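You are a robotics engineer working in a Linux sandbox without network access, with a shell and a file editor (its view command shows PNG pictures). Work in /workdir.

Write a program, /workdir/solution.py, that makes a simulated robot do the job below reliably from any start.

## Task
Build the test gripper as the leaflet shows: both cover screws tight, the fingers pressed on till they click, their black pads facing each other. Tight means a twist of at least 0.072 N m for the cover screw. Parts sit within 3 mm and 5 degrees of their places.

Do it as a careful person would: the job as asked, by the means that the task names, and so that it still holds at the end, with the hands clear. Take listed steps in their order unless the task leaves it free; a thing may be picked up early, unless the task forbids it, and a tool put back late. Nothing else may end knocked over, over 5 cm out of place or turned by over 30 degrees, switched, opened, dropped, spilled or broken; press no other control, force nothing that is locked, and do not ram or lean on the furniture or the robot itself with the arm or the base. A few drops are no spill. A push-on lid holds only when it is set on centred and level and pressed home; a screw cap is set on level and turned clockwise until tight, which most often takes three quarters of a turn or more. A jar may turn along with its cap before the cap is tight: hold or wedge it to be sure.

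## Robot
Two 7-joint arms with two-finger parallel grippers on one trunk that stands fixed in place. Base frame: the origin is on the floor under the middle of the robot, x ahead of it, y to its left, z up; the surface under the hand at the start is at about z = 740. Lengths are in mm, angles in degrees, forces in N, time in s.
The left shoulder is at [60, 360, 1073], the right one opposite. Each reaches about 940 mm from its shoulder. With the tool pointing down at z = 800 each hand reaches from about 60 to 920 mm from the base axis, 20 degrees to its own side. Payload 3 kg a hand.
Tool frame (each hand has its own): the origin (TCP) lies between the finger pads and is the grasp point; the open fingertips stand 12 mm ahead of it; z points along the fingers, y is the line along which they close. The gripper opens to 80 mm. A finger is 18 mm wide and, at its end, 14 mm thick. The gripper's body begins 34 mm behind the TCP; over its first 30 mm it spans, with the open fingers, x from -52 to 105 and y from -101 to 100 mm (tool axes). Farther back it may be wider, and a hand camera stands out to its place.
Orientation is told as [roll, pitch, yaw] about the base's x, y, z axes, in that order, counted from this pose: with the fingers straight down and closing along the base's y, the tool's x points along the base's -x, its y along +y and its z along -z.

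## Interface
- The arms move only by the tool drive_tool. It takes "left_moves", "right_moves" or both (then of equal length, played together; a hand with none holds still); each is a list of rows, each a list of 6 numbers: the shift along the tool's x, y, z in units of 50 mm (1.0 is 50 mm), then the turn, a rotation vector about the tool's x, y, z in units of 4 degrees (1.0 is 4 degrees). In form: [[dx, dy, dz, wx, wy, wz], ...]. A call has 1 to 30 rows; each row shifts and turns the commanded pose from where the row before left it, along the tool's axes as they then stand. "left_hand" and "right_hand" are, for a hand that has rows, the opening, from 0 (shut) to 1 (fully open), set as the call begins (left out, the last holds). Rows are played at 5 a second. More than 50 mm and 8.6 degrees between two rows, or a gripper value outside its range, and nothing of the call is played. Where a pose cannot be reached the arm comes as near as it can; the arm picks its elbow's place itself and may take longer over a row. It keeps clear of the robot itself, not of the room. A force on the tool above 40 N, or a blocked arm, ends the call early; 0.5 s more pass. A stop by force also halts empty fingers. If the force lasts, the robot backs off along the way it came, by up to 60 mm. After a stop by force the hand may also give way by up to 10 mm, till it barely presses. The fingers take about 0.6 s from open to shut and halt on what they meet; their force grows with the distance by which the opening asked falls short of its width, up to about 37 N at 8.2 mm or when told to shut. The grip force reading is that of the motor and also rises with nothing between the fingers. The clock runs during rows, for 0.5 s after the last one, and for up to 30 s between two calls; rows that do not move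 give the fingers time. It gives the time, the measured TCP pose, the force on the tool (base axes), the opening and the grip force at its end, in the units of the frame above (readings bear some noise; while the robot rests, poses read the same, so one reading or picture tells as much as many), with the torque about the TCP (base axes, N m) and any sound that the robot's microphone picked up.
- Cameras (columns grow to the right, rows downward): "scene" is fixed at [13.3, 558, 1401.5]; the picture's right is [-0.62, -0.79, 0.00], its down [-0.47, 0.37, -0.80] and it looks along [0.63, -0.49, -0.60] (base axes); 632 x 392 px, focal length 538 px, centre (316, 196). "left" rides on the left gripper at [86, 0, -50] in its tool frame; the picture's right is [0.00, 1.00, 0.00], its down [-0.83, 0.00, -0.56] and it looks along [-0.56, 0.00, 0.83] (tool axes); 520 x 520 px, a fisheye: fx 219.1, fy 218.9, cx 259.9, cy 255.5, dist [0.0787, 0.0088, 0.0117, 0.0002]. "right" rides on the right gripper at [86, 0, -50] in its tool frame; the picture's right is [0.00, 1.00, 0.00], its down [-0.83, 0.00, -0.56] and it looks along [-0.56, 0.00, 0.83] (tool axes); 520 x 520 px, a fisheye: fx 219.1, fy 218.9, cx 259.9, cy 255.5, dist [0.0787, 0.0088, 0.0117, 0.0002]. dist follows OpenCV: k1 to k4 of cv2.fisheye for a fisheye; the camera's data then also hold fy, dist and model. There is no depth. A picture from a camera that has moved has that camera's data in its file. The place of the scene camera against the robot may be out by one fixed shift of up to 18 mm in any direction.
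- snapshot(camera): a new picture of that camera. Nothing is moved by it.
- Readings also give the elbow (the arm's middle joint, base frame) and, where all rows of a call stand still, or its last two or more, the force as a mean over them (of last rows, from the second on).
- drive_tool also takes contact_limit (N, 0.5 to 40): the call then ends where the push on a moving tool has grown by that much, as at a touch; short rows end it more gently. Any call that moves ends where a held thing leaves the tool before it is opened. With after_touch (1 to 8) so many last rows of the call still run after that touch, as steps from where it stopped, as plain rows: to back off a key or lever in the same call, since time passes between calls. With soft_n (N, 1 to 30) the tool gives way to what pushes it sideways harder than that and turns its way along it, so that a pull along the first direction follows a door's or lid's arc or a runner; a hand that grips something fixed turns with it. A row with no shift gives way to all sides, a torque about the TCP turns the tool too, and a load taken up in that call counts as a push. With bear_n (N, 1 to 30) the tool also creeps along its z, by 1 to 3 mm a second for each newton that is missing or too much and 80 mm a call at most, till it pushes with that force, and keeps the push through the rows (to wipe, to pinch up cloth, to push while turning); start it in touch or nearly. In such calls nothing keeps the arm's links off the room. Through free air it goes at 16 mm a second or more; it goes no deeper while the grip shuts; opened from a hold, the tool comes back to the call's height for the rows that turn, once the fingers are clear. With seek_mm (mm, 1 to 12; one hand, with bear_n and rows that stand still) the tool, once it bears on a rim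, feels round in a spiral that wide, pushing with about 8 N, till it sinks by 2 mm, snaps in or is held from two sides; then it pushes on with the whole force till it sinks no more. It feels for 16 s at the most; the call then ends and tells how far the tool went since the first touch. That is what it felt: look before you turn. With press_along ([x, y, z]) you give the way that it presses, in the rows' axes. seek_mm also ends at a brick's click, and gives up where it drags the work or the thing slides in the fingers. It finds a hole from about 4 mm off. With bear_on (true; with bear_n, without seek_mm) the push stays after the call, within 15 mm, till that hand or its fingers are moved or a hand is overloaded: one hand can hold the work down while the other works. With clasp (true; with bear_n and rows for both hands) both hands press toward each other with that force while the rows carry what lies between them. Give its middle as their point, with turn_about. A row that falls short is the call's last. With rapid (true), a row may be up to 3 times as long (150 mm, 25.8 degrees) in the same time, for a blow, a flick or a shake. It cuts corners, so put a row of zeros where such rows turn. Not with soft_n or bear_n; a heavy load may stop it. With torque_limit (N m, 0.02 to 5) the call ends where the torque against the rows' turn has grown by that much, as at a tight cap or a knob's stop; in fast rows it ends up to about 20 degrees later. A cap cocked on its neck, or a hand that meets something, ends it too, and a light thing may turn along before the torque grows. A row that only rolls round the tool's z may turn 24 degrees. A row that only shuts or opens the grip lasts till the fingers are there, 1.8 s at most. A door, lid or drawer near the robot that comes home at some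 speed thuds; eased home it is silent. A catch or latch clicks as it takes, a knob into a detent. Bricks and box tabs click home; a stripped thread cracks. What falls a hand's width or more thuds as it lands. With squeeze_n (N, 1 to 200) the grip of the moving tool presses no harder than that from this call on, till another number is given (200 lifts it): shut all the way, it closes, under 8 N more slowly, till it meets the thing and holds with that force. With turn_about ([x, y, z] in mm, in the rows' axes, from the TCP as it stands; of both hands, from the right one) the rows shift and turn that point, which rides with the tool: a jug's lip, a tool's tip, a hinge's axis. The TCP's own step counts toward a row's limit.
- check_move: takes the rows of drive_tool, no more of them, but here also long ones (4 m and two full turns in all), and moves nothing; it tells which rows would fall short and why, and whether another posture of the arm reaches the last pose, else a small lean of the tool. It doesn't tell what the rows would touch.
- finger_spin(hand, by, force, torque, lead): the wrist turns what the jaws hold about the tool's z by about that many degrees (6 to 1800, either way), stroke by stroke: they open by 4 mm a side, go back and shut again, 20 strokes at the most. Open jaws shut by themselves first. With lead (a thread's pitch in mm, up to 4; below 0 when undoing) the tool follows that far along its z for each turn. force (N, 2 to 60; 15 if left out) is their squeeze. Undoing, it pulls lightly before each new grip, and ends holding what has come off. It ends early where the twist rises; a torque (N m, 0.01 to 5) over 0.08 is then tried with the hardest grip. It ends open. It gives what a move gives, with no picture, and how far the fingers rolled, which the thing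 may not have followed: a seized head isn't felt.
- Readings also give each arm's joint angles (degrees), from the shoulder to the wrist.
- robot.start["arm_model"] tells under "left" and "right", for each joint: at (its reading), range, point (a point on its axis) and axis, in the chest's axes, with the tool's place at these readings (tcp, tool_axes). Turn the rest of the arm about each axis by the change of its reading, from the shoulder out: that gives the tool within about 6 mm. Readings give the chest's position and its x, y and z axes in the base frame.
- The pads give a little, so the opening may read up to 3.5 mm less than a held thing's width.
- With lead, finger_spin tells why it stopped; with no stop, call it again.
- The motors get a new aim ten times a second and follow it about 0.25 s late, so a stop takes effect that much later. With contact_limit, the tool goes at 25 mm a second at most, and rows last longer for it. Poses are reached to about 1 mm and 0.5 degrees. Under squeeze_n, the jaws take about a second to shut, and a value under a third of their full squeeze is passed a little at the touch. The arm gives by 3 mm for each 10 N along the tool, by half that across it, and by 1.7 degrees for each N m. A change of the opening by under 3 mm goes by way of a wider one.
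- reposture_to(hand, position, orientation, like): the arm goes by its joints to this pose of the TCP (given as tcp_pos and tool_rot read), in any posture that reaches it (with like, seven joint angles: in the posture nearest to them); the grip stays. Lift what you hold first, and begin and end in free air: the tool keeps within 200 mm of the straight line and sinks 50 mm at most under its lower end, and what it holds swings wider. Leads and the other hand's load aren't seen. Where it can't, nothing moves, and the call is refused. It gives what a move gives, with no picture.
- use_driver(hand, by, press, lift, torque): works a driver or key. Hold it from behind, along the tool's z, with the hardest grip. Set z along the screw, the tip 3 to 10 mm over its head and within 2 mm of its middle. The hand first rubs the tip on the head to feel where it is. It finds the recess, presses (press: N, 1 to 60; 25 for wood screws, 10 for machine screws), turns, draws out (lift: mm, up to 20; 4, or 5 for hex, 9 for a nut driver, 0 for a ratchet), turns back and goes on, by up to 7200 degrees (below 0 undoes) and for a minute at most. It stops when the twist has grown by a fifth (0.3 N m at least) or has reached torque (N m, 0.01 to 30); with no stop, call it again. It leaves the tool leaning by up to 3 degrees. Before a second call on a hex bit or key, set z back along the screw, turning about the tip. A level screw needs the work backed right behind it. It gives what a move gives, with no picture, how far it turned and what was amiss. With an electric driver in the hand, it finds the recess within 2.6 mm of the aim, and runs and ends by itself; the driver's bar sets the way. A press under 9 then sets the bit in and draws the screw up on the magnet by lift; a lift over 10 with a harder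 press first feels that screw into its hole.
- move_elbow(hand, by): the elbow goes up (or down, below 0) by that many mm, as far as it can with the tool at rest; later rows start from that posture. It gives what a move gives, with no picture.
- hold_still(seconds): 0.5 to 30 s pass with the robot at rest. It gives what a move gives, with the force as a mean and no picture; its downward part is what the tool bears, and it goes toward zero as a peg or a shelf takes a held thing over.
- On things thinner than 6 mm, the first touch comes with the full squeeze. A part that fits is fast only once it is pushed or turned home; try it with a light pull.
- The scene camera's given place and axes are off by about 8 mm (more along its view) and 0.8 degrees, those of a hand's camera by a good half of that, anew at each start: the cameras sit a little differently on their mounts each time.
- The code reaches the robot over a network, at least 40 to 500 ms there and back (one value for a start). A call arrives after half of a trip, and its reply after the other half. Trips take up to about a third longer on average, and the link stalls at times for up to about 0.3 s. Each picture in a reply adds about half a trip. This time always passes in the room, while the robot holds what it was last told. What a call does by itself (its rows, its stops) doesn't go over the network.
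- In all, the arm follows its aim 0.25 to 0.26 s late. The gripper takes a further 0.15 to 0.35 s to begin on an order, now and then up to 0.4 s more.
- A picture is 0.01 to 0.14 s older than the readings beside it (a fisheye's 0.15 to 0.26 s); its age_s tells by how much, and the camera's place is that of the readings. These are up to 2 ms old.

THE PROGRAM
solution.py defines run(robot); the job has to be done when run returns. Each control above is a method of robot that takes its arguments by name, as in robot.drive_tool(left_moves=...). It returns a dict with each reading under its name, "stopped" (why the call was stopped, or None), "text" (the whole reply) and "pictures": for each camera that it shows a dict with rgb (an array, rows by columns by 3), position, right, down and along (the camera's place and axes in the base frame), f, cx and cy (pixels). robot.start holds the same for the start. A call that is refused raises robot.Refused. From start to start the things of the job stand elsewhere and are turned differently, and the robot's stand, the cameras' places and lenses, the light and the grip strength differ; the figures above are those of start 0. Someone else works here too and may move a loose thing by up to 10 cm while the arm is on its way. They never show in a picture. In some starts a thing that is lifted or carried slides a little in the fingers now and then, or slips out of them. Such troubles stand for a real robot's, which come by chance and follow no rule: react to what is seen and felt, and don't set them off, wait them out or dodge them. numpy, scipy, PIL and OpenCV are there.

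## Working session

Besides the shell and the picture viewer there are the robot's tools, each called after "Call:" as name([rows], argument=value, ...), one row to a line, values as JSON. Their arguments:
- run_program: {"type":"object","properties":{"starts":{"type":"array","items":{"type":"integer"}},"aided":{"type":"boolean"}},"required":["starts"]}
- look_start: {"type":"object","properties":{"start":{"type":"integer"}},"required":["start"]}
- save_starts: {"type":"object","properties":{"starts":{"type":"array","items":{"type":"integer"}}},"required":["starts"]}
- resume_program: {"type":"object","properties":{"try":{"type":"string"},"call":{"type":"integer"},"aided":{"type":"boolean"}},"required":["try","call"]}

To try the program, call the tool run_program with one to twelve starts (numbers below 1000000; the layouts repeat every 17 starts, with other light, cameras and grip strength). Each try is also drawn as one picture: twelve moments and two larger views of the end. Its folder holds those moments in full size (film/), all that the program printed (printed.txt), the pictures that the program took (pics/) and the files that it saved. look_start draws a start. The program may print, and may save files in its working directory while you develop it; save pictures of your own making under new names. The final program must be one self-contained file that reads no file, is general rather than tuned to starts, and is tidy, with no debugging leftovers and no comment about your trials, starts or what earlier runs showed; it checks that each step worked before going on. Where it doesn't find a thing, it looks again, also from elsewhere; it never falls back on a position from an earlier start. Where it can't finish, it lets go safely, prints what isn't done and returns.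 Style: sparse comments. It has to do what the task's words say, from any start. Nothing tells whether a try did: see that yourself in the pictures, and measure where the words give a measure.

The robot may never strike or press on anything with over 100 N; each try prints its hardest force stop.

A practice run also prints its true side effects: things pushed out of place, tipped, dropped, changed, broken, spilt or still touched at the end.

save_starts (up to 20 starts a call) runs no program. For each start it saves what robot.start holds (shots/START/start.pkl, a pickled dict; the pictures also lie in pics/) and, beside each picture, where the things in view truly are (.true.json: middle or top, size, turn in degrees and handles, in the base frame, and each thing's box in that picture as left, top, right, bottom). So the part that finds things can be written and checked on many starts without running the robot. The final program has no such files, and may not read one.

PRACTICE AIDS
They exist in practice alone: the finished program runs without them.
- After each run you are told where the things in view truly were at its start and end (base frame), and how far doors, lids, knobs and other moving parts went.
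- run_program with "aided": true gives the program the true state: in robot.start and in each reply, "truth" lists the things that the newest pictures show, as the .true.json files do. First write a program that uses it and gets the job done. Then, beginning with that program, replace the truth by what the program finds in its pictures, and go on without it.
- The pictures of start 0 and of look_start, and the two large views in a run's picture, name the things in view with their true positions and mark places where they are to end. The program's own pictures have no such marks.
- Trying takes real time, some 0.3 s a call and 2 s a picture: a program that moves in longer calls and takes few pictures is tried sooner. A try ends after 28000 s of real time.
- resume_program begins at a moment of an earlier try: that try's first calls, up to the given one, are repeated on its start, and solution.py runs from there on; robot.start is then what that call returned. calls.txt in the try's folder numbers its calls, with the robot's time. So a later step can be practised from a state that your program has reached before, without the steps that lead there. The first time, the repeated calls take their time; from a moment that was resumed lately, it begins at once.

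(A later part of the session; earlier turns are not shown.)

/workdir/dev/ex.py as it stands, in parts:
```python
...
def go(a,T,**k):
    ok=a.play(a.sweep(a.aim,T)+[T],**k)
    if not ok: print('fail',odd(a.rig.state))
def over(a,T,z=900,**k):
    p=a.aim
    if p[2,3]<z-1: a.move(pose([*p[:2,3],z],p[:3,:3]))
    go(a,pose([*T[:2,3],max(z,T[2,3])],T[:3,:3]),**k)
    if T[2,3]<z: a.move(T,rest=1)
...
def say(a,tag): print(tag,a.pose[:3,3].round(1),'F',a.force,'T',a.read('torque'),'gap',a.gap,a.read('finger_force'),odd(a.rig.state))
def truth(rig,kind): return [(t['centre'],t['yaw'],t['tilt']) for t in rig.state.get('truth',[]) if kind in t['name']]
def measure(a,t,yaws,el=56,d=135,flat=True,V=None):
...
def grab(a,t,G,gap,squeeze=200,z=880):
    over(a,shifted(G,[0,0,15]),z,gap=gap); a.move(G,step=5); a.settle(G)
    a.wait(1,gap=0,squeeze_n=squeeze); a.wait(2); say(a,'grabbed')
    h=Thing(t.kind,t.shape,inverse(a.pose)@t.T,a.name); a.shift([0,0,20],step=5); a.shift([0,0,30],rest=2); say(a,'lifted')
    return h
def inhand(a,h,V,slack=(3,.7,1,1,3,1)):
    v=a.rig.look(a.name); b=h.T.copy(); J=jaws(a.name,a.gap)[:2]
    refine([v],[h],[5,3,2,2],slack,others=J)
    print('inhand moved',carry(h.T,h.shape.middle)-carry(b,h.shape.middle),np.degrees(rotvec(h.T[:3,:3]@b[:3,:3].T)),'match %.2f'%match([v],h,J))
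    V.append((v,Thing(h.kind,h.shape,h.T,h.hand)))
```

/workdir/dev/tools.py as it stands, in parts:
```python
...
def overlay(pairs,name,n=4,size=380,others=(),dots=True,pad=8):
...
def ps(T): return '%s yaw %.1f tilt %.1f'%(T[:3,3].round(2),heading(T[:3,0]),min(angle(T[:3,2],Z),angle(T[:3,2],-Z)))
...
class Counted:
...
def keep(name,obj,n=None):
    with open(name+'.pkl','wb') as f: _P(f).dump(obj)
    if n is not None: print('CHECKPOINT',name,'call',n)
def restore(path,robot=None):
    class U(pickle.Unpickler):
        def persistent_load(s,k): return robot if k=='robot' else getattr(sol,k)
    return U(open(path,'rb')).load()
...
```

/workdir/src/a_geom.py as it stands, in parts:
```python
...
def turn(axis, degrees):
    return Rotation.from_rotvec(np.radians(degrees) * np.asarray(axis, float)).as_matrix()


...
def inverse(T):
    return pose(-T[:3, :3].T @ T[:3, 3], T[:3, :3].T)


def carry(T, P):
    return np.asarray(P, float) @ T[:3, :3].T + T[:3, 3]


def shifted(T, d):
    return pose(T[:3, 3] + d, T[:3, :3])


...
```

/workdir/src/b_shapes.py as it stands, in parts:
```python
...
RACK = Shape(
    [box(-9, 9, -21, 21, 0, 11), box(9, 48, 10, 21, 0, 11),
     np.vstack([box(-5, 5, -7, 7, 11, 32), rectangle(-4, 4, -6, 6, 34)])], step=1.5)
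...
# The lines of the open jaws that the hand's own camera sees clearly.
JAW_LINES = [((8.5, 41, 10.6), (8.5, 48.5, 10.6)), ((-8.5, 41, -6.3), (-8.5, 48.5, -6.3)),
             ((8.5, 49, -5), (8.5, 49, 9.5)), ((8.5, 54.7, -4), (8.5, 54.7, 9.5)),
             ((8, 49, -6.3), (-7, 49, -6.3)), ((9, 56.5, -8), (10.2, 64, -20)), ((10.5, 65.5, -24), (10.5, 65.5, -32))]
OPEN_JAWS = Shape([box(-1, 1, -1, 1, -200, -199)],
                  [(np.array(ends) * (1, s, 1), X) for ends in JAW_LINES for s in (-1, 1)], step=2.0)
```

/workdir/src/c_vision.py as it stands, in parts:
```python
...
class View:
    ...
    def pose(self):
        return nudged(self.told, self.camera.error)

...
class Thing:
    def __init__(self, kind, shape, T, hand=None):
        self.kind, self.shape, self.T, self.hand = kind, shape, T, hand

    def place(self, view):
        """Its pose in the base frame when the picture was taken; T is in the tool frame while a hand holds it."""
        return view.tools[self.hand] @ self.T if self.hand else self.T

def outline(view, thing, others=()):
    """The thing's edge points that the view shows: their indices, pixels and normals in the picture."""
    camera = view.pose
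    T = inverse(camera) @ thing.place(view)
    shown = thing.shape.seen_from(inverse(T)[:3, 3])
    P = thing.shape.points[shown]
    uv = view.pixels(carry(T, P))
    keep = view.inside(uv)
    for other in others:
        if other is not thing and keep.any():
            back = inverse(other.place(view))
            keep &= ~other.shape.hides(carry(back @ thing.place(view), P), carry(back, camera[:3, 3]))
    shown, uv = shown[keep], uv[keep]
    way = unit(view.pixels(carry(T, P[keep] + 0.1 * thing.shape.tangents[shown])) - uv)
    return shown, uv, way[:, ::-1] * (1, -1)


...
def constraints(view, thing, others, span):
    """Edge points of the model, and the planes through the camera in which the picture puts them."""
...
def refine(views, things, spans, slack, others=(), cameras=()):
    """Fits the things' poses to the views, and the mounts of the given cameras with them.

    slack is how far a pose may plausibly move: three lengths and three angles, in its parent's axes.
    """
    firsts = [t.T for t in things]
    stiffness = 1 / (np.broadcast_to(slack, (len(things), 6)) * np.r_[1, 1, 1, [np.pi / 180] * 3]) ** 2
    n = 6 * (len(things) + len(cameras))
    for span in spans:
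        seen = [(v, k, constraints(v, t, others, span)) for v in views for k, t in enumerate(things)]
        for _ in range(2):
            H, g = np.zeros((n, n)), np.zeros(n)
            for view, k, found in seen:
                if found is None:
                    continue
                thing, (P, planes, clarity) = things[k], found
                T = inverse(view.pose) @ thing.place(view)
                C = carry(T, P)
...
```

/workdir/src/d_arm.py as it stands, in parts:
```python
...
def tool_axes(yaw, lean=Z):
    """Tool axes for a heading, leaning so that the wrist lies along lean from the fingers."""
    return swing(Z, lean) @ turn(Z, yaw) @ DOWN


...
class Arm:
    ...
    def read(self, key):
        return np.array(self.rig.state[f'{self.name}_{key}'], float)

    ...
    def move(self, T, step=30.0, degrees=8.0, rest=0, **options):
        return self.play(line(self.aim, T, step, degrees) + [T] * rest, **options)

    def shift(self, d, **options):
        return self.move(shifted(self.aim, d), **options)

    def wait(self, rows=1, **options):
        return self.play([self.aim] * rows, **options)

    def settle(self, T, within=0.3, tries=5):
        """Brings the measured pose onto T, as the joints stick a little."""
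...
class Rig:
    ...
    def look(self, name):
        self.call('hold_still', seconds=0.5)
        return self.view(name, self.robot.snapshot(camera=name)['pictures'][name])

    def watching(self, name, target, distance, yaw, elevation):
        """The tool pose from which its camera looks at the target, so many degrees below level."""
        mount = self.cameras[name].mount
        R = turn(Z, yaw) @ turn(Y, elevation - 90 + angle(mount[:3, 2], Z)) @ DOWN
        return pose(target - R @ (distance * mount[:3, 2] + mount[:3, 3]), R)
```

```bash
cd /workdir && python - <<'EOF'
s=open('src/b_shapes.py').read()
i=s.index("JAW_LINES = [");j=s.index("OPEN_JAWS =")
s=s[:i]+'''JAW_LINES = [((7.8, 41, 9.7), (7.8, 48.5, 9.7)), ((-8.5, 41, -6.3), (-8.5, 48.5, -6.3)),
             ((8.8, 49.45, -5), (8.8, 49.45, 8.5)), ((8.45, 54.6, -4), (8.45, 54.6, 8.5)),
             ((8, 48.75, -6), (-7, 48.75, -6)), ((8.85, 56.35, -8.1), (10.05, 63.85, -20.1)),
             ((10.35, 65.3, -24), (10.35, 65.3, -32))]
'''+s[j:]
open('src/b_shapes.py','w').write(s)
s=open('src/c_vision.py').read()
s=s.replace('''    firsts = [t.T for t in things]
    stiffness = 1 / (np.broadcast_to(slack, (len(things), 6)) * np.r_[1, 1, 1, [np.pi / 180] * 3]) ** 2
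''','''    pairs = list(itertools.product(views, range(len(things))))
    slack = np.broadcast_to(slack, (len(things), 6))
    for camera in cameras:
        if camera.name in HANDS:
            pairs += [(v, len(things)) for v in views if v.camera is camera and v.gaps[camera.name] > 79]
            things = things + [Thing('jaws', OPEN_JAWS, np.eye(4), camera.name)]
            slack = np.vstack([slack, np.full(6, 1e-3)])
    firsts = [t.T for t in things]
    stiffness = 1 / (slack * np.r_[1, 1, 1, [np.pi / 180] * 3]) ** 2
''').replace("seen = [(v, k, constraints(v, t, others, span)) for v in views for k, t in enumerate(things)]","seen = [(v, k, constraints(v, things[k], () if things[k].kind == 'jaws' else others, span)) for v, k in pairs]")
s=s.replace("carry(back, camera[:3, 3]))","carry(back, camera[:3, 3]), other.fringe)").replace("self.kind, self.shape, self.T, self.hand = kind, shape, T, hand","self.kind, self.shape, self.T, self.hand = kind, shape, T, hand\n\n    @property\n    def fringe(self):\n        return 0.8 if self.kind in ('jaw', 'palm') else -0.05")
open('src/c_vision.py','w').write(s)
EOF
sed -i 's/refine(\[v\],\[h\],\[5,3,2,2\],slack,others=J)/refine([v],[h],[4,3,2,2],slack,others=J)/' dev/ex.py
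cat > solution.py <<'EOF'
import sys; sys.path.insert(0,'/workdir/dev')
from ex import *
def run(robot):
    robot=Counted(robot,199)
    rig,T=restore('/workdir/runs/008_start3/rack1_done.pkl',robot); L,R=rig.arms['left'],rig.arms['right']; O=[]
    get=lambda k:[t for t in T if t.kind==k]
    body=get('body')[0]; V=[]
    for yaw,el in ((-60,60),(0,75),(90,45)):
        go(R,rig.watching('right',body.T[:3,3],140,yaw,el)); V.append(rig.look('right'))
    print(rig.cameras['right'].error*[1,1,1,57,57,57])
    racks=[Thing('rack',RACK,body.T@pose(R=turn(Z,a))@pose([-33,0,-12])) for a in (0,180)]
    refine(V,[body],[4,3,2,2],[3]*6,others=racks,cameras=[rig.cameras['right']]); print(ps(body.T),rig.cameras['right'].error*[1,1,1,57,57,57])
    refine(V,racks,[6,4,3,2,2],[3,3,.3,.3,.3,2],others=racks+[body]); print([ps(inverse(body.T)@r.T) for r in racks])
    over(R,pose([560,-130,770],DOWN),860,gap=0); R.shift([0,0,-12],step=1,contact_limit=3); say(R,'tip on board')
    R.shift([0,0,20]); R.wait(1,gap=80)
    G=racks[0].T@pose([0,0,30],tool_axes(0)); over(R,shifted(G,[0,0,15]),860,gap=26); R.move(G,step=4); R.wait(3,gap=0); say(R,'rack held')
    R.move(R.aim@pose([35+(inverse(body.T)@racks[0].T)[0,3],0,0]),step=1,rest=1); say(R,'slid'); R.wait(1,gap=26); R.shift([0,0,40]); R.wait(1,gap=80)
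    c=get('cover')[0]; measure(R,c,[0,90],V=O,d=140); print(truth(rig,'rack'))
    h=grab(R,c,c.T@pose([0,0,11],tool_axes(180)),70); inhand(R,h,O)
    G=body.T@pose([0,0,7])@inverse(h.T)
    over(R,shifted(G,[0,0,22]),860); inhand(R,h,O); G=body.T@pose([0,0,7])@inverse(h.T); R.move(G,step=4,contact_limit=4); R.settle(G); say(R,'over dowels'); inhand(R,h,O)
    print('cover at',ps(inverse(body.T)@R.pose@h.T))
    keep('cover',(rig,T,h),robot.n)
    R.shift([0,0,-10],step=1,contact_limit=5); say(R,'down'); print('cover at',ps(inverse(body.T)@R.pose@h.T)); O.append((rig.look('right'),h))
    R.wait(1,gap=68); R.shift([0,0,50]); R.wait(1,gap=80); c.T=body.T; O.append((rig.look('right'),c)); print(truth(rig,'cover'),truth(rig,'rack'))
    keep('cover_done',(rig,T),robot.n)
    s=[t for t in get('screw') if t.T[1,3]<-50][0]; measure(R,s,[0,90],V=O,el=50,d=125)
    h=grab(R,s,pose(s.T[:3,3]+[0,0,24.5],tool_axes(90)),24); inhand(R,h,O,(1,.3,1,3,3,.1))
    tip=h.T[:3,3]; Rt=tool_axes(90); G=pose(carry(body.T,[57,0,8])-Rt@tip,Rt)
    over(R,shifted(G,[0,0,8]),860); R.move(G,step=3); R.settle(G); inhand(R,h,O,(1,.3,1,3,3,.1))
    keep('screw',(rig,T,h),robot.n)
    R.shift([0,0,-16],step=1,contact_limit=3); say(R,'down'); print('screw at',ps(inverse(body.T)@R.pose@h.T)); O.append((rig.look('right'),h)); print(truth(rig,'screw'))
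    keep('screw_in',(rig,T,h),robot.n)
    overlay(O,'o.png',5,300)
EOF
```

```text
(no output)
```

Call:
resume_program(try="008_start3", call=199, aided=true)

```text
start 3: the program ran to its end; ended at 396 s after 104 calls; force stops 1, the hardest at 40 N; side effects: grip screw1 is still touched; picture: runs/009_start3/film.png
truly, at the start (base frame, mm): gripper body middle [581.0, -82.0, 776.0], turned -179.0 degrees; pinion middle [417.0, -7.0, 755.0], turned 103.0 degrees; red cover middle [627.0, -304.0, 761.0], turned -90.0 degrees; jaw rack middle [674.0, 124.0, 767.0], turned 103.0 degrees; jaw rack middle [743.0, -36.0, 757.0], turned 72.0 degrees; gripper finger middle [380.0, 81.0, 783.0], turned 12.0 degrees; cover screw middle [384.0, -16.0, 759.0], turned 46.0 degrees; gripper finger middle [438.0, 194.0, 783.0], turned -129.0 degrees; cover screw middle [413.0, -87.0, 759.0], turned -17.0 degrees; kit screwdriver middle [457.0, -274.0, 765.0], turned -90.0 degrees; gripper kit board middle [531.0, -104.0, 749.0], turned -90.0 degrees
truly, at the end (base frame, mm): gripper body middle [560.0, 0.0, 776.0], turned -90.0 degrees; pinion middle [560.0, 0.0, 789.0], turned -44.0 degrees; red cover middle [560.0, -1.0, 799.0], turned -90.0 degrees; jaw rack middle [560.0, 15.0, 801.0], turned -91.0 degrees; jaw rack middle [560.0, -16.0, 801.0], turned 89.0 degrees; gripper finger middle [380.0, 81.0, 783.0], turned 12.0 degrees; cover screw middle [384.0, -16.0, 759.0], turned 46.0 degrees; gripper finger middle [438.0, 194.0, 783.0], turned -129.0 degrees; cover screw middle [560.0, -57.0, 802.0], turned -17.0 degrees; gripper kit board middle [531.0, -104.0, 749.0], turned -90.0 degrees; kit screwdriver middle [457.0, -274.0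, 765.0], turned -90.0 degrees; leaflet middle [918.0, -5.0, 873.0], turned -91.0 degrees
 the tool got"]
rack held [560.4  31.8 812.7] F [-0.9 -0.1 -0.4] T [0.03 0.03 0.03] gap 13.5 23.1 ['stops so far: 1, the hardest at 40 N']
slid [560.6  35.3 813.6] F [0.  0.3 0. ] T [ 0.03 -0.02  0.  ] gap 13.5 23.5 ['stops so far: 1, the hardest at 40 N']
measured cover [ 627.15 -303.54  758.3 ] yaw -89.8 tilt 0.2 match 0.86
[([560.0, 16.0, 801.0], -90.0, 0), ([561.0, -15.0, 801.0], 90.0, 0)]
grabbed [ 627.1 -303.4  769.5] F [0.5 0.2 0. ] T [0.02 0.02 0.01] gap 53.8 22.7 ['stops so far: 1, the hardest at 40 N']
lifted [ 626.7 -302.4  819.8] F [-0.8  0.3 -0.1] T [0.01 0.02 0.  ] gap 53.8 22.9 ['stops so far: 1, the hardest at 40 N']
inhand moved [-0.07  0.01 -0.2 ] [ 0.42 -0.02 -0.06] match 0.84
inhand moved [ 0.07  0.   -0.03] [ 0.04 -0.02  0.  ] match 0.82
over dowels [560.9   0.5 814.8] F [ 0.4  0.2 -1. ] T [ 0.02  0.   -0.01] gap 53.8 23.6 ['stops so far: 1, the hardest at 40 N']
inhand moved [ 0.01 -0.03 -0.03] [-0.08 -0.01  0.  ] match 0.76
cover at [0.14 0.24 7.32] yaw 0.3 tilt 0.1
CHECKPOINT cover call 258
down [560.5   0.2 808.6] F [-1.  -0.7  0.5] T [-0.04 -0.03 -0.04] gap 53.8 23.3 ['stops so far: 1, the hardest at 40 N', "stopped in row 9 (right hand): the force on the tool changed by as much as was asked; the commanded pose now lies on the row's line, as far along as the tool got"]
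cover at [ 0.32 -0.18  1.52] yaw 0.3 tilt 0.0
[([560.0, 0.0, 799.0], -90.0, 0), ([384.0, -16.0, 759.0], 46.0, 0), ([413.0, -87.0, 759.0], -17.0, 0)] [([560.0, 16.0, 801.0], -90.0, 0), ([560.0, -15.0, 801.0], 90.0, 0)]
CHECKPOINT cover_done call 266
measured screw [413.09 -86.98 750.05] yaw -17.3 tilt 0.0 match 0.56
grabbed [412.9 -87.2 774.5] F [ 0.3 -0.4  0.4] T [ 0.02  0.03 -0.02] gap 8.3 22.8 ['stops so far: 1, the hardest at 40 N']
lifted [412.  -88.8 823.8] F [ 0.3 -0.2 -0.2] T [-0.01  0.02 -0.01] gap 8.3 23.1 ['stops so far: 1, the hardest at 40 N']
inhand moved [-0.3  -0.08 -0.42] [ 1.92 -0.57 -0.  ] match 0.71
inhand moved [-0.15  0.1  -0.46] [-1.44 -2.14  0.  ] match 0.67
CHECKPOINT screw call 300
down [560.  -57.7 817.3] F [-0.1 -0.3 -0.1] T [-0.01  0.02 -0.01] gap 8.3 22.7 ['stops so far: 1, the hardest at 40 N', "stopped in row 12 (right hand): the force on the tool changed by as much as was asked; the commanded pose now lies on the row's line, as far along as the tool got"]
screw at [57.07 -0.4  -2.67] yaw 72.9 tilt 2.7
[([384.0, -16.0, 759.0], 46.0, 0), ([560.0, -57.0, 802.0], -17.0, 0), ([457.0, -274.0, 765.0], -90.0, 0)]
CHECKPOINT screw_in call 303
```

```bash
cd /workdir; head -14 runs/009*/printed.txt | cut -c1-200; tail -1 runs/009*/calls.txt; cp runs/009*/o.png /tmp/a.png
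```

```text
[-0.2   1.39 -7.43  0.09  0.16  0.1 ]
[560.56   0.32 796.14] yaw -90.1 tilt 0.7 [-0.92  0.76 -7.   -0.05  0.3  -0.1 ]
['[-31.22  -0.36 -11.8 ] yaw 0.8 tilt 0.6', '[ 36.22   0.49 -12.02] yaw 179.8 tilt 0.7']
tip on board [ 560.8 -129.7  782.6] F [-0.8 -1.   1.4] T [0.17 0.   0.04] gap 0.0 0.1 ['stops so far: 1, the hardest at 40 N', "stopped in row 4 (right hand): the force on the tool changed by as much 
rack held [560.4  31.8 812.7] F [-0.9 -0.1 -0.4] T [0.03 0.03 0.03] gap 13.5 23.1 ['stops so far: 1, the hardest at 40 N']
slid [560.6  35.3 813.6] F [0.  0.3 0. ] T [ 0.03 -0.02  0.  ] gap 13.5 23.5 ['stops so far: 1, the hardest at 40 N']
measured cover [ 627.15 -303.54  758.3 ] yaw -89.8 tilt 0.2 match 0.86
[([560.0, 16.0, 801.0], -90.0, 0), ([561.0, -15.0, 801.0], 90.0, 0)]
grabbed [ 627.1 -303.4  769.5] F [0.5 0.2 0. ] T [0.02 0.02 0.01] gap 53.8 22.7 ['stops so far: 1, the hardest at 40 N']
lifted [ 626.7 -302.4  819.8] F [-0.8  0.3 -0.1] T [0.01 0.02 0.  ] gap 53.8 22.9 ['stops so far: 1, the hardest at 40 N']
inhand moved [-0.07  0.01 -0.2 ] [ 0.42 -0.02 -0.06] match 0.84
inhand moved [ 0.07  0.   -0.03] [ 0.04 -0.02  0.  ] match 0.82
over dowels [560.9   0.5 814.8] F [ 0.4  0.2 -1. ] T [ 0.02  0.   -0.01] gap 53.8 23.6 ['stops so far: 1, the hardest at 40 N']
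inhand moved [ 0.01 -0.03 -0.03] [-0.08 -0.01  0.  ] match 0.76
303 395.8 s snapshot
```

View /tmp/a.png

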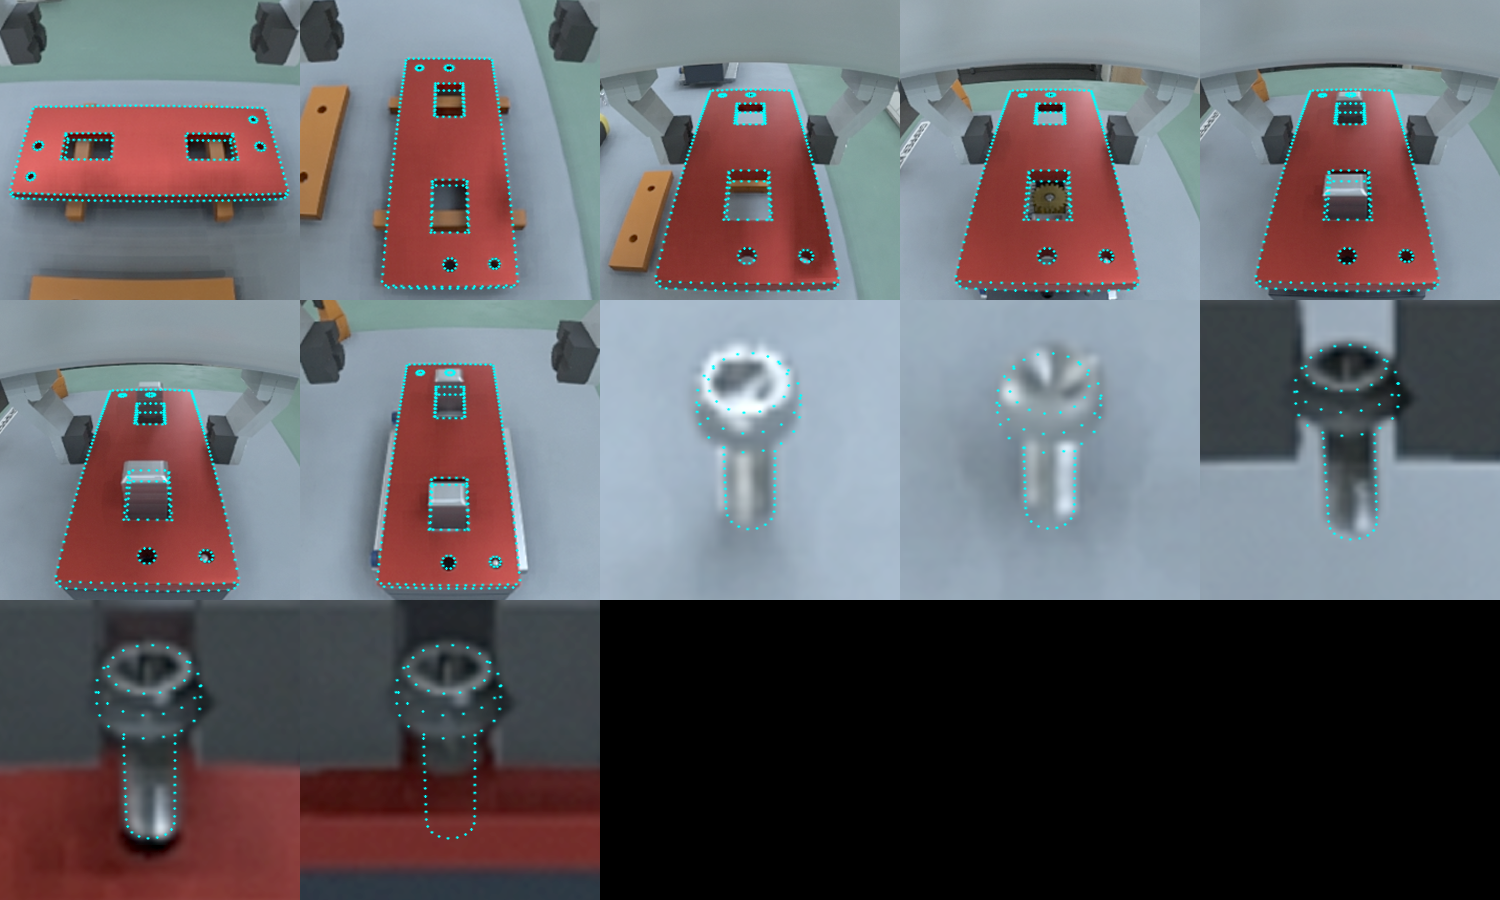

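```bash
cd /workdir && ls -la . src dev runs && wc -l src/*.py dev/*.py
```

```text
.:
total 40
drwxr-xr-x  8 agent agent 4096 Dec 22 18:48 .
drwxr-xr-x 22 root  root  4096 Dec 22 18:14 ..
drwxr-xr-x  3 agent agent 4096 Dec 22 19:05 dev
drwxr-xr-x  2 agent agent 4096 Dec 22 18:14 pics
drwxr-xr-x 10 agent agent 4096 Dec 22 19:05 runs
drwxr-xr-x 19 agent agent 4096 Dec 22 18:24 shots
-rw-r--r--  1 agent agent 2691 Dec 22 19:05 solution.py
drwxr-xr-x  2 agent agent 4096 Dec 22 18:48 src
drwxr-xr-x  3 agent agent 4096 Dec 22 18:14 start0

dev:
total 36
drwxr-xr-x 3 agent agent 4096 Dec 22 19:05 .
drwxr-xr-x 8 agent agent 4096 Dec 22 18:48 ..
drwxr-xr-x 2 agent agent 4096 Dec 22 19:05 __pycache__
-rw-r--r-- 1 agent agent 3767 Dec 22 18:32 base.py
-rw-r--r-- 1 agent agent  461 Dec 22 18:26 e1.py
-rw-r--r-- 1 agent agent 1832 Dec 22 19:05 ex.py
-rw-r--r-- 1 agent agent  355 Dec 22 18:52 lib.py
-rw-r--r-- 1 agent agent 4384 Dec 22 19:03 tools.py

runs:
total 40
drwxr-xr-x 10 agent agent 4096 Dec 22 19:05 .
drwxr-xr-x  8 agent agent 4096 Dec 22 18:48 ..
drwxr-xr-x  4 agent agent 4096 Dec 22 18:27 002_start0
drwxr-xr-x  4 agent agent 4096 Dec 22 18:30 003_start0
drwxr-xr-x  4 agent agent 4096 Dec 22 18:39 004_start0
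drwxr-xr-x  4 agent agent 4096 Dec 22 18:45 005_start0
drwxr-xr-x  4 agent agent 4096 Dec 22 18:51 006_start3
drwxr-xr-x  4 agent agent 4096 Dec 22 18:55 007_start3
drwxr-xr-x  4 agent agent 4096 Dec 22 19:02 008_start3
drwxr-xr-x  4 agent agent 4096 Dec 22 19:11 009_start3

src:
total 40
drwxr-xr-x 2 agent agent 4096 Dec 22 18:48 .
drwxr-xr-x 8 agent agent 4096 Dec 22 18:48 ..
-rw-r--r-- 1 agent agent 5830 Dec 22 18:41 a_geom.py
-rw-r--r-- 1 agent agent 2919 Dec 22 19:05 b_shapes.py
-rw-r--r-- 1 agent agent 9076 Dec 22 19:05 c_vision.py
-rw-r--r-- 1 agent agent 7803 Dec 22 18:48 d_arm.py
  161 src/a_geom.py
   53 src/b_shapes.py
  195 src/c_vision.py
  172 src/d_arm.py
   74 dev/base.py
   11 dev/e1.py
   32 dev/ex.py
   10 dev/lib.py
   76 dev/tools.py
  784 total
```

```bash
cd /workdir && cat src/a_geom.py src/b_shapes.py
```

```text
"""Builds the test gripper: pinion, two racks, cover, two screws, two fingers."""
import itertools

import cv2
import numpy as np
from scipy import ndimage
from scipy.spatial import ConvexHull, cKDTree
from scipy.spatial.transform import Rotation

X, Y, Z = np.eye(3)
DOWN = np.diag([-1.0, 1.0, -1.0])
HANDS = ('left', 'right')


class Trouble(Exception):
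    """A step did not work out."""


# ---------------------------------------------------------------- geometry

def unit(v):
    return v / (np.linalg.norm(v, axis=-1, keepdims=True) + 1e-12)


def turn(axis, degrees):
    return Rotation.from_rotvec(np.radians(degrees) * np.asarray(axis, float)).as_matrix()


def pose(p=(0, 0, 0), R=None):
    T = np.eye(4)
    T[:3, 3] = p
    if R is not None:
        T[:3, :3] = R
    return T


def inverse(T):
    return pose(-T[:3, :3].T @ T[:3, 3], T[:3, :3].T)


def carry(T, P):
    return np.asarray(P, float) @ T[:3, :3].T + T[:3, 3]


def shifted(T, d):
    return pose(T[:3, 3] + d, T[:3, :3])


def nudged(T, d):
    return T @ pose(d[:3], Rotation.from_rotvec(d[3:]).as_matrix())


def rotvec(R):
    return Rotation.from_matrix(R).as_rotvec()


def angle(a, b):
    return np.degrees(np.arctan2(np.linalg.norm(np.cross(a, b)), np.dot(a, b)))


def heading(v):
    return np.degrees(np.arctan2(v[1], v[0]))


def apart(A, B):
    """Distance and angle between two poses."""
    return (np.linalg.norm(A[:3, 3] - B[:3, 3]),
            np.degrees(np.linalg.norm(rotvec(A[:3, :3].T @ B[:3, :3]))))


def swing(a, b):
    """The shortest rotation that takes direction a to direction b."""
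    axis = np.cross(a, b)
    if np.linalg.norm(axis) < 1e-9:
        axis = np.cross(a, X if abs(a[0]) < 0.9 else Y)
    return turn(unit(axis), angle(a, b))


def box(x0, x1, y0, y1, z0, z1):
    return np.array(list(itertools.product((x0, x1), (y0, y1), (z0, z1))), float)


def ring(radius, z, x=0.0, y=0.0, n=24):
    a = np.arange(n) * 2 * np.pi / n
    return np.stack([x + radius * np.cos(a), y + radius * np.sin(a), np.full(n, float(z))], 1)


def lathe(profile, x=0.0, y=0.0, n=24):
    return np.vstack([ring(r, z, x, y, n) for r, z in profile])


class Shape:
    """A union of convex solids, with points sampled along the edges that a camera can see."""

    def __init__(self, solids, marks=(), step=2.0):
        hulls = [ConvexHull(s) for s in solids]
        self.corners = np.vstack(solids)
        planes = [h.equations[np.unique(h.equations.round(4) + 0.0, axis=0, return_index=True)[1]] for h in hulls]
        self.planes = np.vstack(planes)
        self.firsts = np.cumsum([0] + [len(p) for p in planes[:-1]])
        self.middle = (self.corners.min(0) + self.corners.max(0)) / 2
        self.radius = np.linalg.norm(self.corners - self.middle, axis=1).max()
        rows = []
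        for h in hulls:
            for i, others in enumerate(h.neighbors):
                for k, j in enumerate(others):
                    na, nb = h.equations[i, :3], h.equations[j, :3]
                    if j > i and na @ nb < 0.9999:
                        a, b = h.points[np.delete(h.simplices[i], k)]
                        rows += [(p, unit(b - a), na, nb) for p in self.along(a, b, step)]
        rows = np.array(rows)
        rows = rows[self.is_edge(rows)]
        drawn = [(p, unit(b - a), n, n) for loop, n in marks
                 for a, b in zip(loop, np.roll(loop, 1, 0)) for p in self.along(a, b, step)]
        rounded = np.einsum('ij,ij->i', rows[:, 2], rows[:, 3]) > 0.84
        self.rounded = np.r_[rounded, np.zeros(len(drawn), bool)]
        self.points, self.tangents, self.na, self.nb = np.array(list(rows) + drawn).transpose(1, 0, 2)
        self.skin = self.spread(hulls, 3.0 if self.radius < 150 else 10.0)

    @staticmethod
    def along(a, b, step):
        n = max(1, int(np.linalg.norm(b - a) / step))
        return a + (b - a) * (np.arange(n)[:, None] + 0.5) / n

    def is_edge(self, rows):
        a = np.radians(np.arange(36) * 10 + 3)[:, None, None]
        around = np.cos(a) * rows[:, 2] + np.sin(a) * np.cross(rows[:, 1], rows[:, 2])
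        filled = (self.distance(rows[:, 0] + 0.1 * around) < 0).sum(0)
        return (filled != 18) & (filled < 33)

    def spread(self, hulls, step):
        out = [self.corners]
        for h in hulls:
            for a, b, c in h.points[h.simplices]:
                n = int(max(np.linalg.norm(b - a), np.linalg.norm(c - a), np.linalg.norm(c - b)) / step) + 1
                u, v = np.tril_indices(n + 1)
                out.append(a + np.outer(u / n, b - a) + np.outer(v / n, c - b))
        P = np.vstack(out)
        P = P[np.unique(np.floor(P / step), axis=0, return_index=True)[1]]
        return P[self.distance(P) > -0.3]

    def distance(self, P):
        """How far points lie outside (a lower bound); below zero inside."""
        d = P @ self.planes[:, :3].T + self.planes[:, 3]
        return np.maximum.reduceat(d, self.firsts, axis=-1).min(-1)

    def hides(self, P, eye, grow=-0.05):
        d0 = P @ self.planes[:, :3].T + self.planes[:, 3] - grow
        slope = self.planes[:, :3] @ eye + self.planes[:, 3] - grow - d0
        slope[np.abs(slope) < 1e-9] = 1e-9
        t = -d0 / slope
        enter = np.maximum.reduceat(np.where(slope < 0, t, 0), self.firsts, axis=1)
        leave = np.minimum.reduceat(np.where(slope > 0, t, 1), self.firsts, axis=1)
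        return (np.maximum(enter, 0) < np.minimum(leave, 1)).any(1)

    def seen_from(self, eye):
        sight = eye - self.points
        fa, fb = np.einsum('ij,ij->i', sight, self.na) > 0, np.einsum('ij,ij->i', sight, self.nb) > 0
        lengthwise = np.abs(np.einsum('ij,ij->i', unit(sight), self.tangents)) > 0.95
        found = np.flatnonzero(np.where(self.rounded, fa != fb, fa | fb) & ~lengthwise)
        return found[~self.hides(self.points[found], eye)]


# ---------------------------------------------------------------- the kit, in mm

def rectangle(x0, x1, y0, y1, z):
    return np.array([(x0, y0, z), (x1, y0, z), (x1, y1, z), (x0, y1, z)], float)


SCREW_X, POST_X, POCKET, BODY_HEIGHT, COVER_THICK = 57.0, 35.0, 12.0, 46.0, 6.0

# Body: the origin is the middle of its top face, x its long way.
BODY = Shape(
    [box(-66, 66, -27, 27, -36, -POCKET), box(-66, -46, -27, 27, -POCKET, 0), box(46, 66, -27, 27, -POCKET, 0),
     box(-46, 46, 21.6, 27, -POCKET, 0), box(-46, 46, -27, -21.6, -POCKET, 0),
     box(-49.5, 49.5, -41.5, 41.5, -BODY_HEIGHT, -37), box(-30, 30, -20, 20, -37, -36)],
    [(ring(2.5, 0, s * SCREW_X, 0, 10), Z) for s in (-1, 1)], step=3.0)

# Cover: the origin is the middle of its underside.
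COVER = Shape(
    [box(-66, 66, s * 8, s * 27, 0, 6) for s in (-1, 1)] + [box(s * 43.5, s * 66, -8, 8, 0, 6) for s in (-1, 1)]
    + [box(-18.5, 18.5, -8, 8, 0, 6)],
    [(ring(r, 6, s * SCREW_X, s * y, 10), Z) for s in (-1, 1) for r, y in ((2.75, 0), (2.2, 18))], step=3.0)

# Rack: the origin is under its post, x runs along its toothed arm.
RACK = Shape(
    [box(-9, 9, -21, 21, 0, 11), box(9, 48, 10, 21, 0, 11),
     np.vstack([box(-5, 5, -7, 7, 11, 32), rectangle(-4, 4, -6, 6, 34)])], step=1.5)

# Finger: the origin is under its socket, x points the way its pad faces.
FINGER = Shape(
    [box(-9.5, 9.5, -11.5, 11.5, 0, 24),
     np.vstack([rectangle(-9.5, 9.5, -9.5, 9.5, 24), rectangle(1.6, 9.5, -9.5, 9.5, 66)]),
     box(9.5, 12, -8.5, 8.5, 40, 64)], step=1.5)

PINION = Shape([lathe([(10.6, 0), (10.6, 11)], n=20)], [(ring(3.15, 11, n=40), Z), (ring(3.15, 0, n=40), -Z)], step=2.0)

# Screw: the origin is its tip.
SCREW = Shape([lathe([(2.3, 0), (2.3, 14)], n=16), lathe([(4.5, 14), (4.5, 16.5), (3.5, 18)], n=16)], step=1.0)

# The robot's own hand, in its tool frame. A jaw's origin is on its pad.
JAW = Shape([box(-8.7, 8.7, 0.3, 14.7, -6.3, 11), box(-10.5, 10.5, 12, 25.5, -34, -22),
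             np.vstack([rectangle(-9, 9, 8, 15, -6), rectangle(-10.5, 10.5, 15, 25.5, -22)])], step=20.0)
PALM = Shape([np.vstack([rectangle(-21, 21, -101, 101, -34), box(-32, 32, -104, 104, -110, -60)]),
              box(-53, -30, -50, 50, -82, -44), box(66, 106, -15, 15, -70, -31), box(30, 70, -6, 6, -90, -50),
              lathe([(50, -100), (62, -150), (62, -290)], n=10)], step=20.0)

# The lines of the open jaws that the hand's own camera sees clearly.
JAW_LINES = [((7.8, 41, 9.7), (7.8, 48.5, 9.7)), ((-8.5, 41, -6.3), (-8.5, 48.5, -6.3)),
             ((8.8, 49.45, -5), (8.8, 49.45, 8.5)), ((8.45, 54.6, -4), (8.45, 54.6, 8.5)),
             ((8, 48.75, -6), (-7, 48.75, -6)), ((8.85, 56.35, -8.1), (10.05, 63.85, -20.1)),
             ((10.35, 65.3, -24), (10.35, 65.3, -32))]
OPEN_JAWS = Shape([box(-1, 1, -1, 1, -200, -199)],
                  [(np.array(ends) * (1, s, 1), X) for ends in JAW_LINES for s in (-1, 1)], step=2.0)
```

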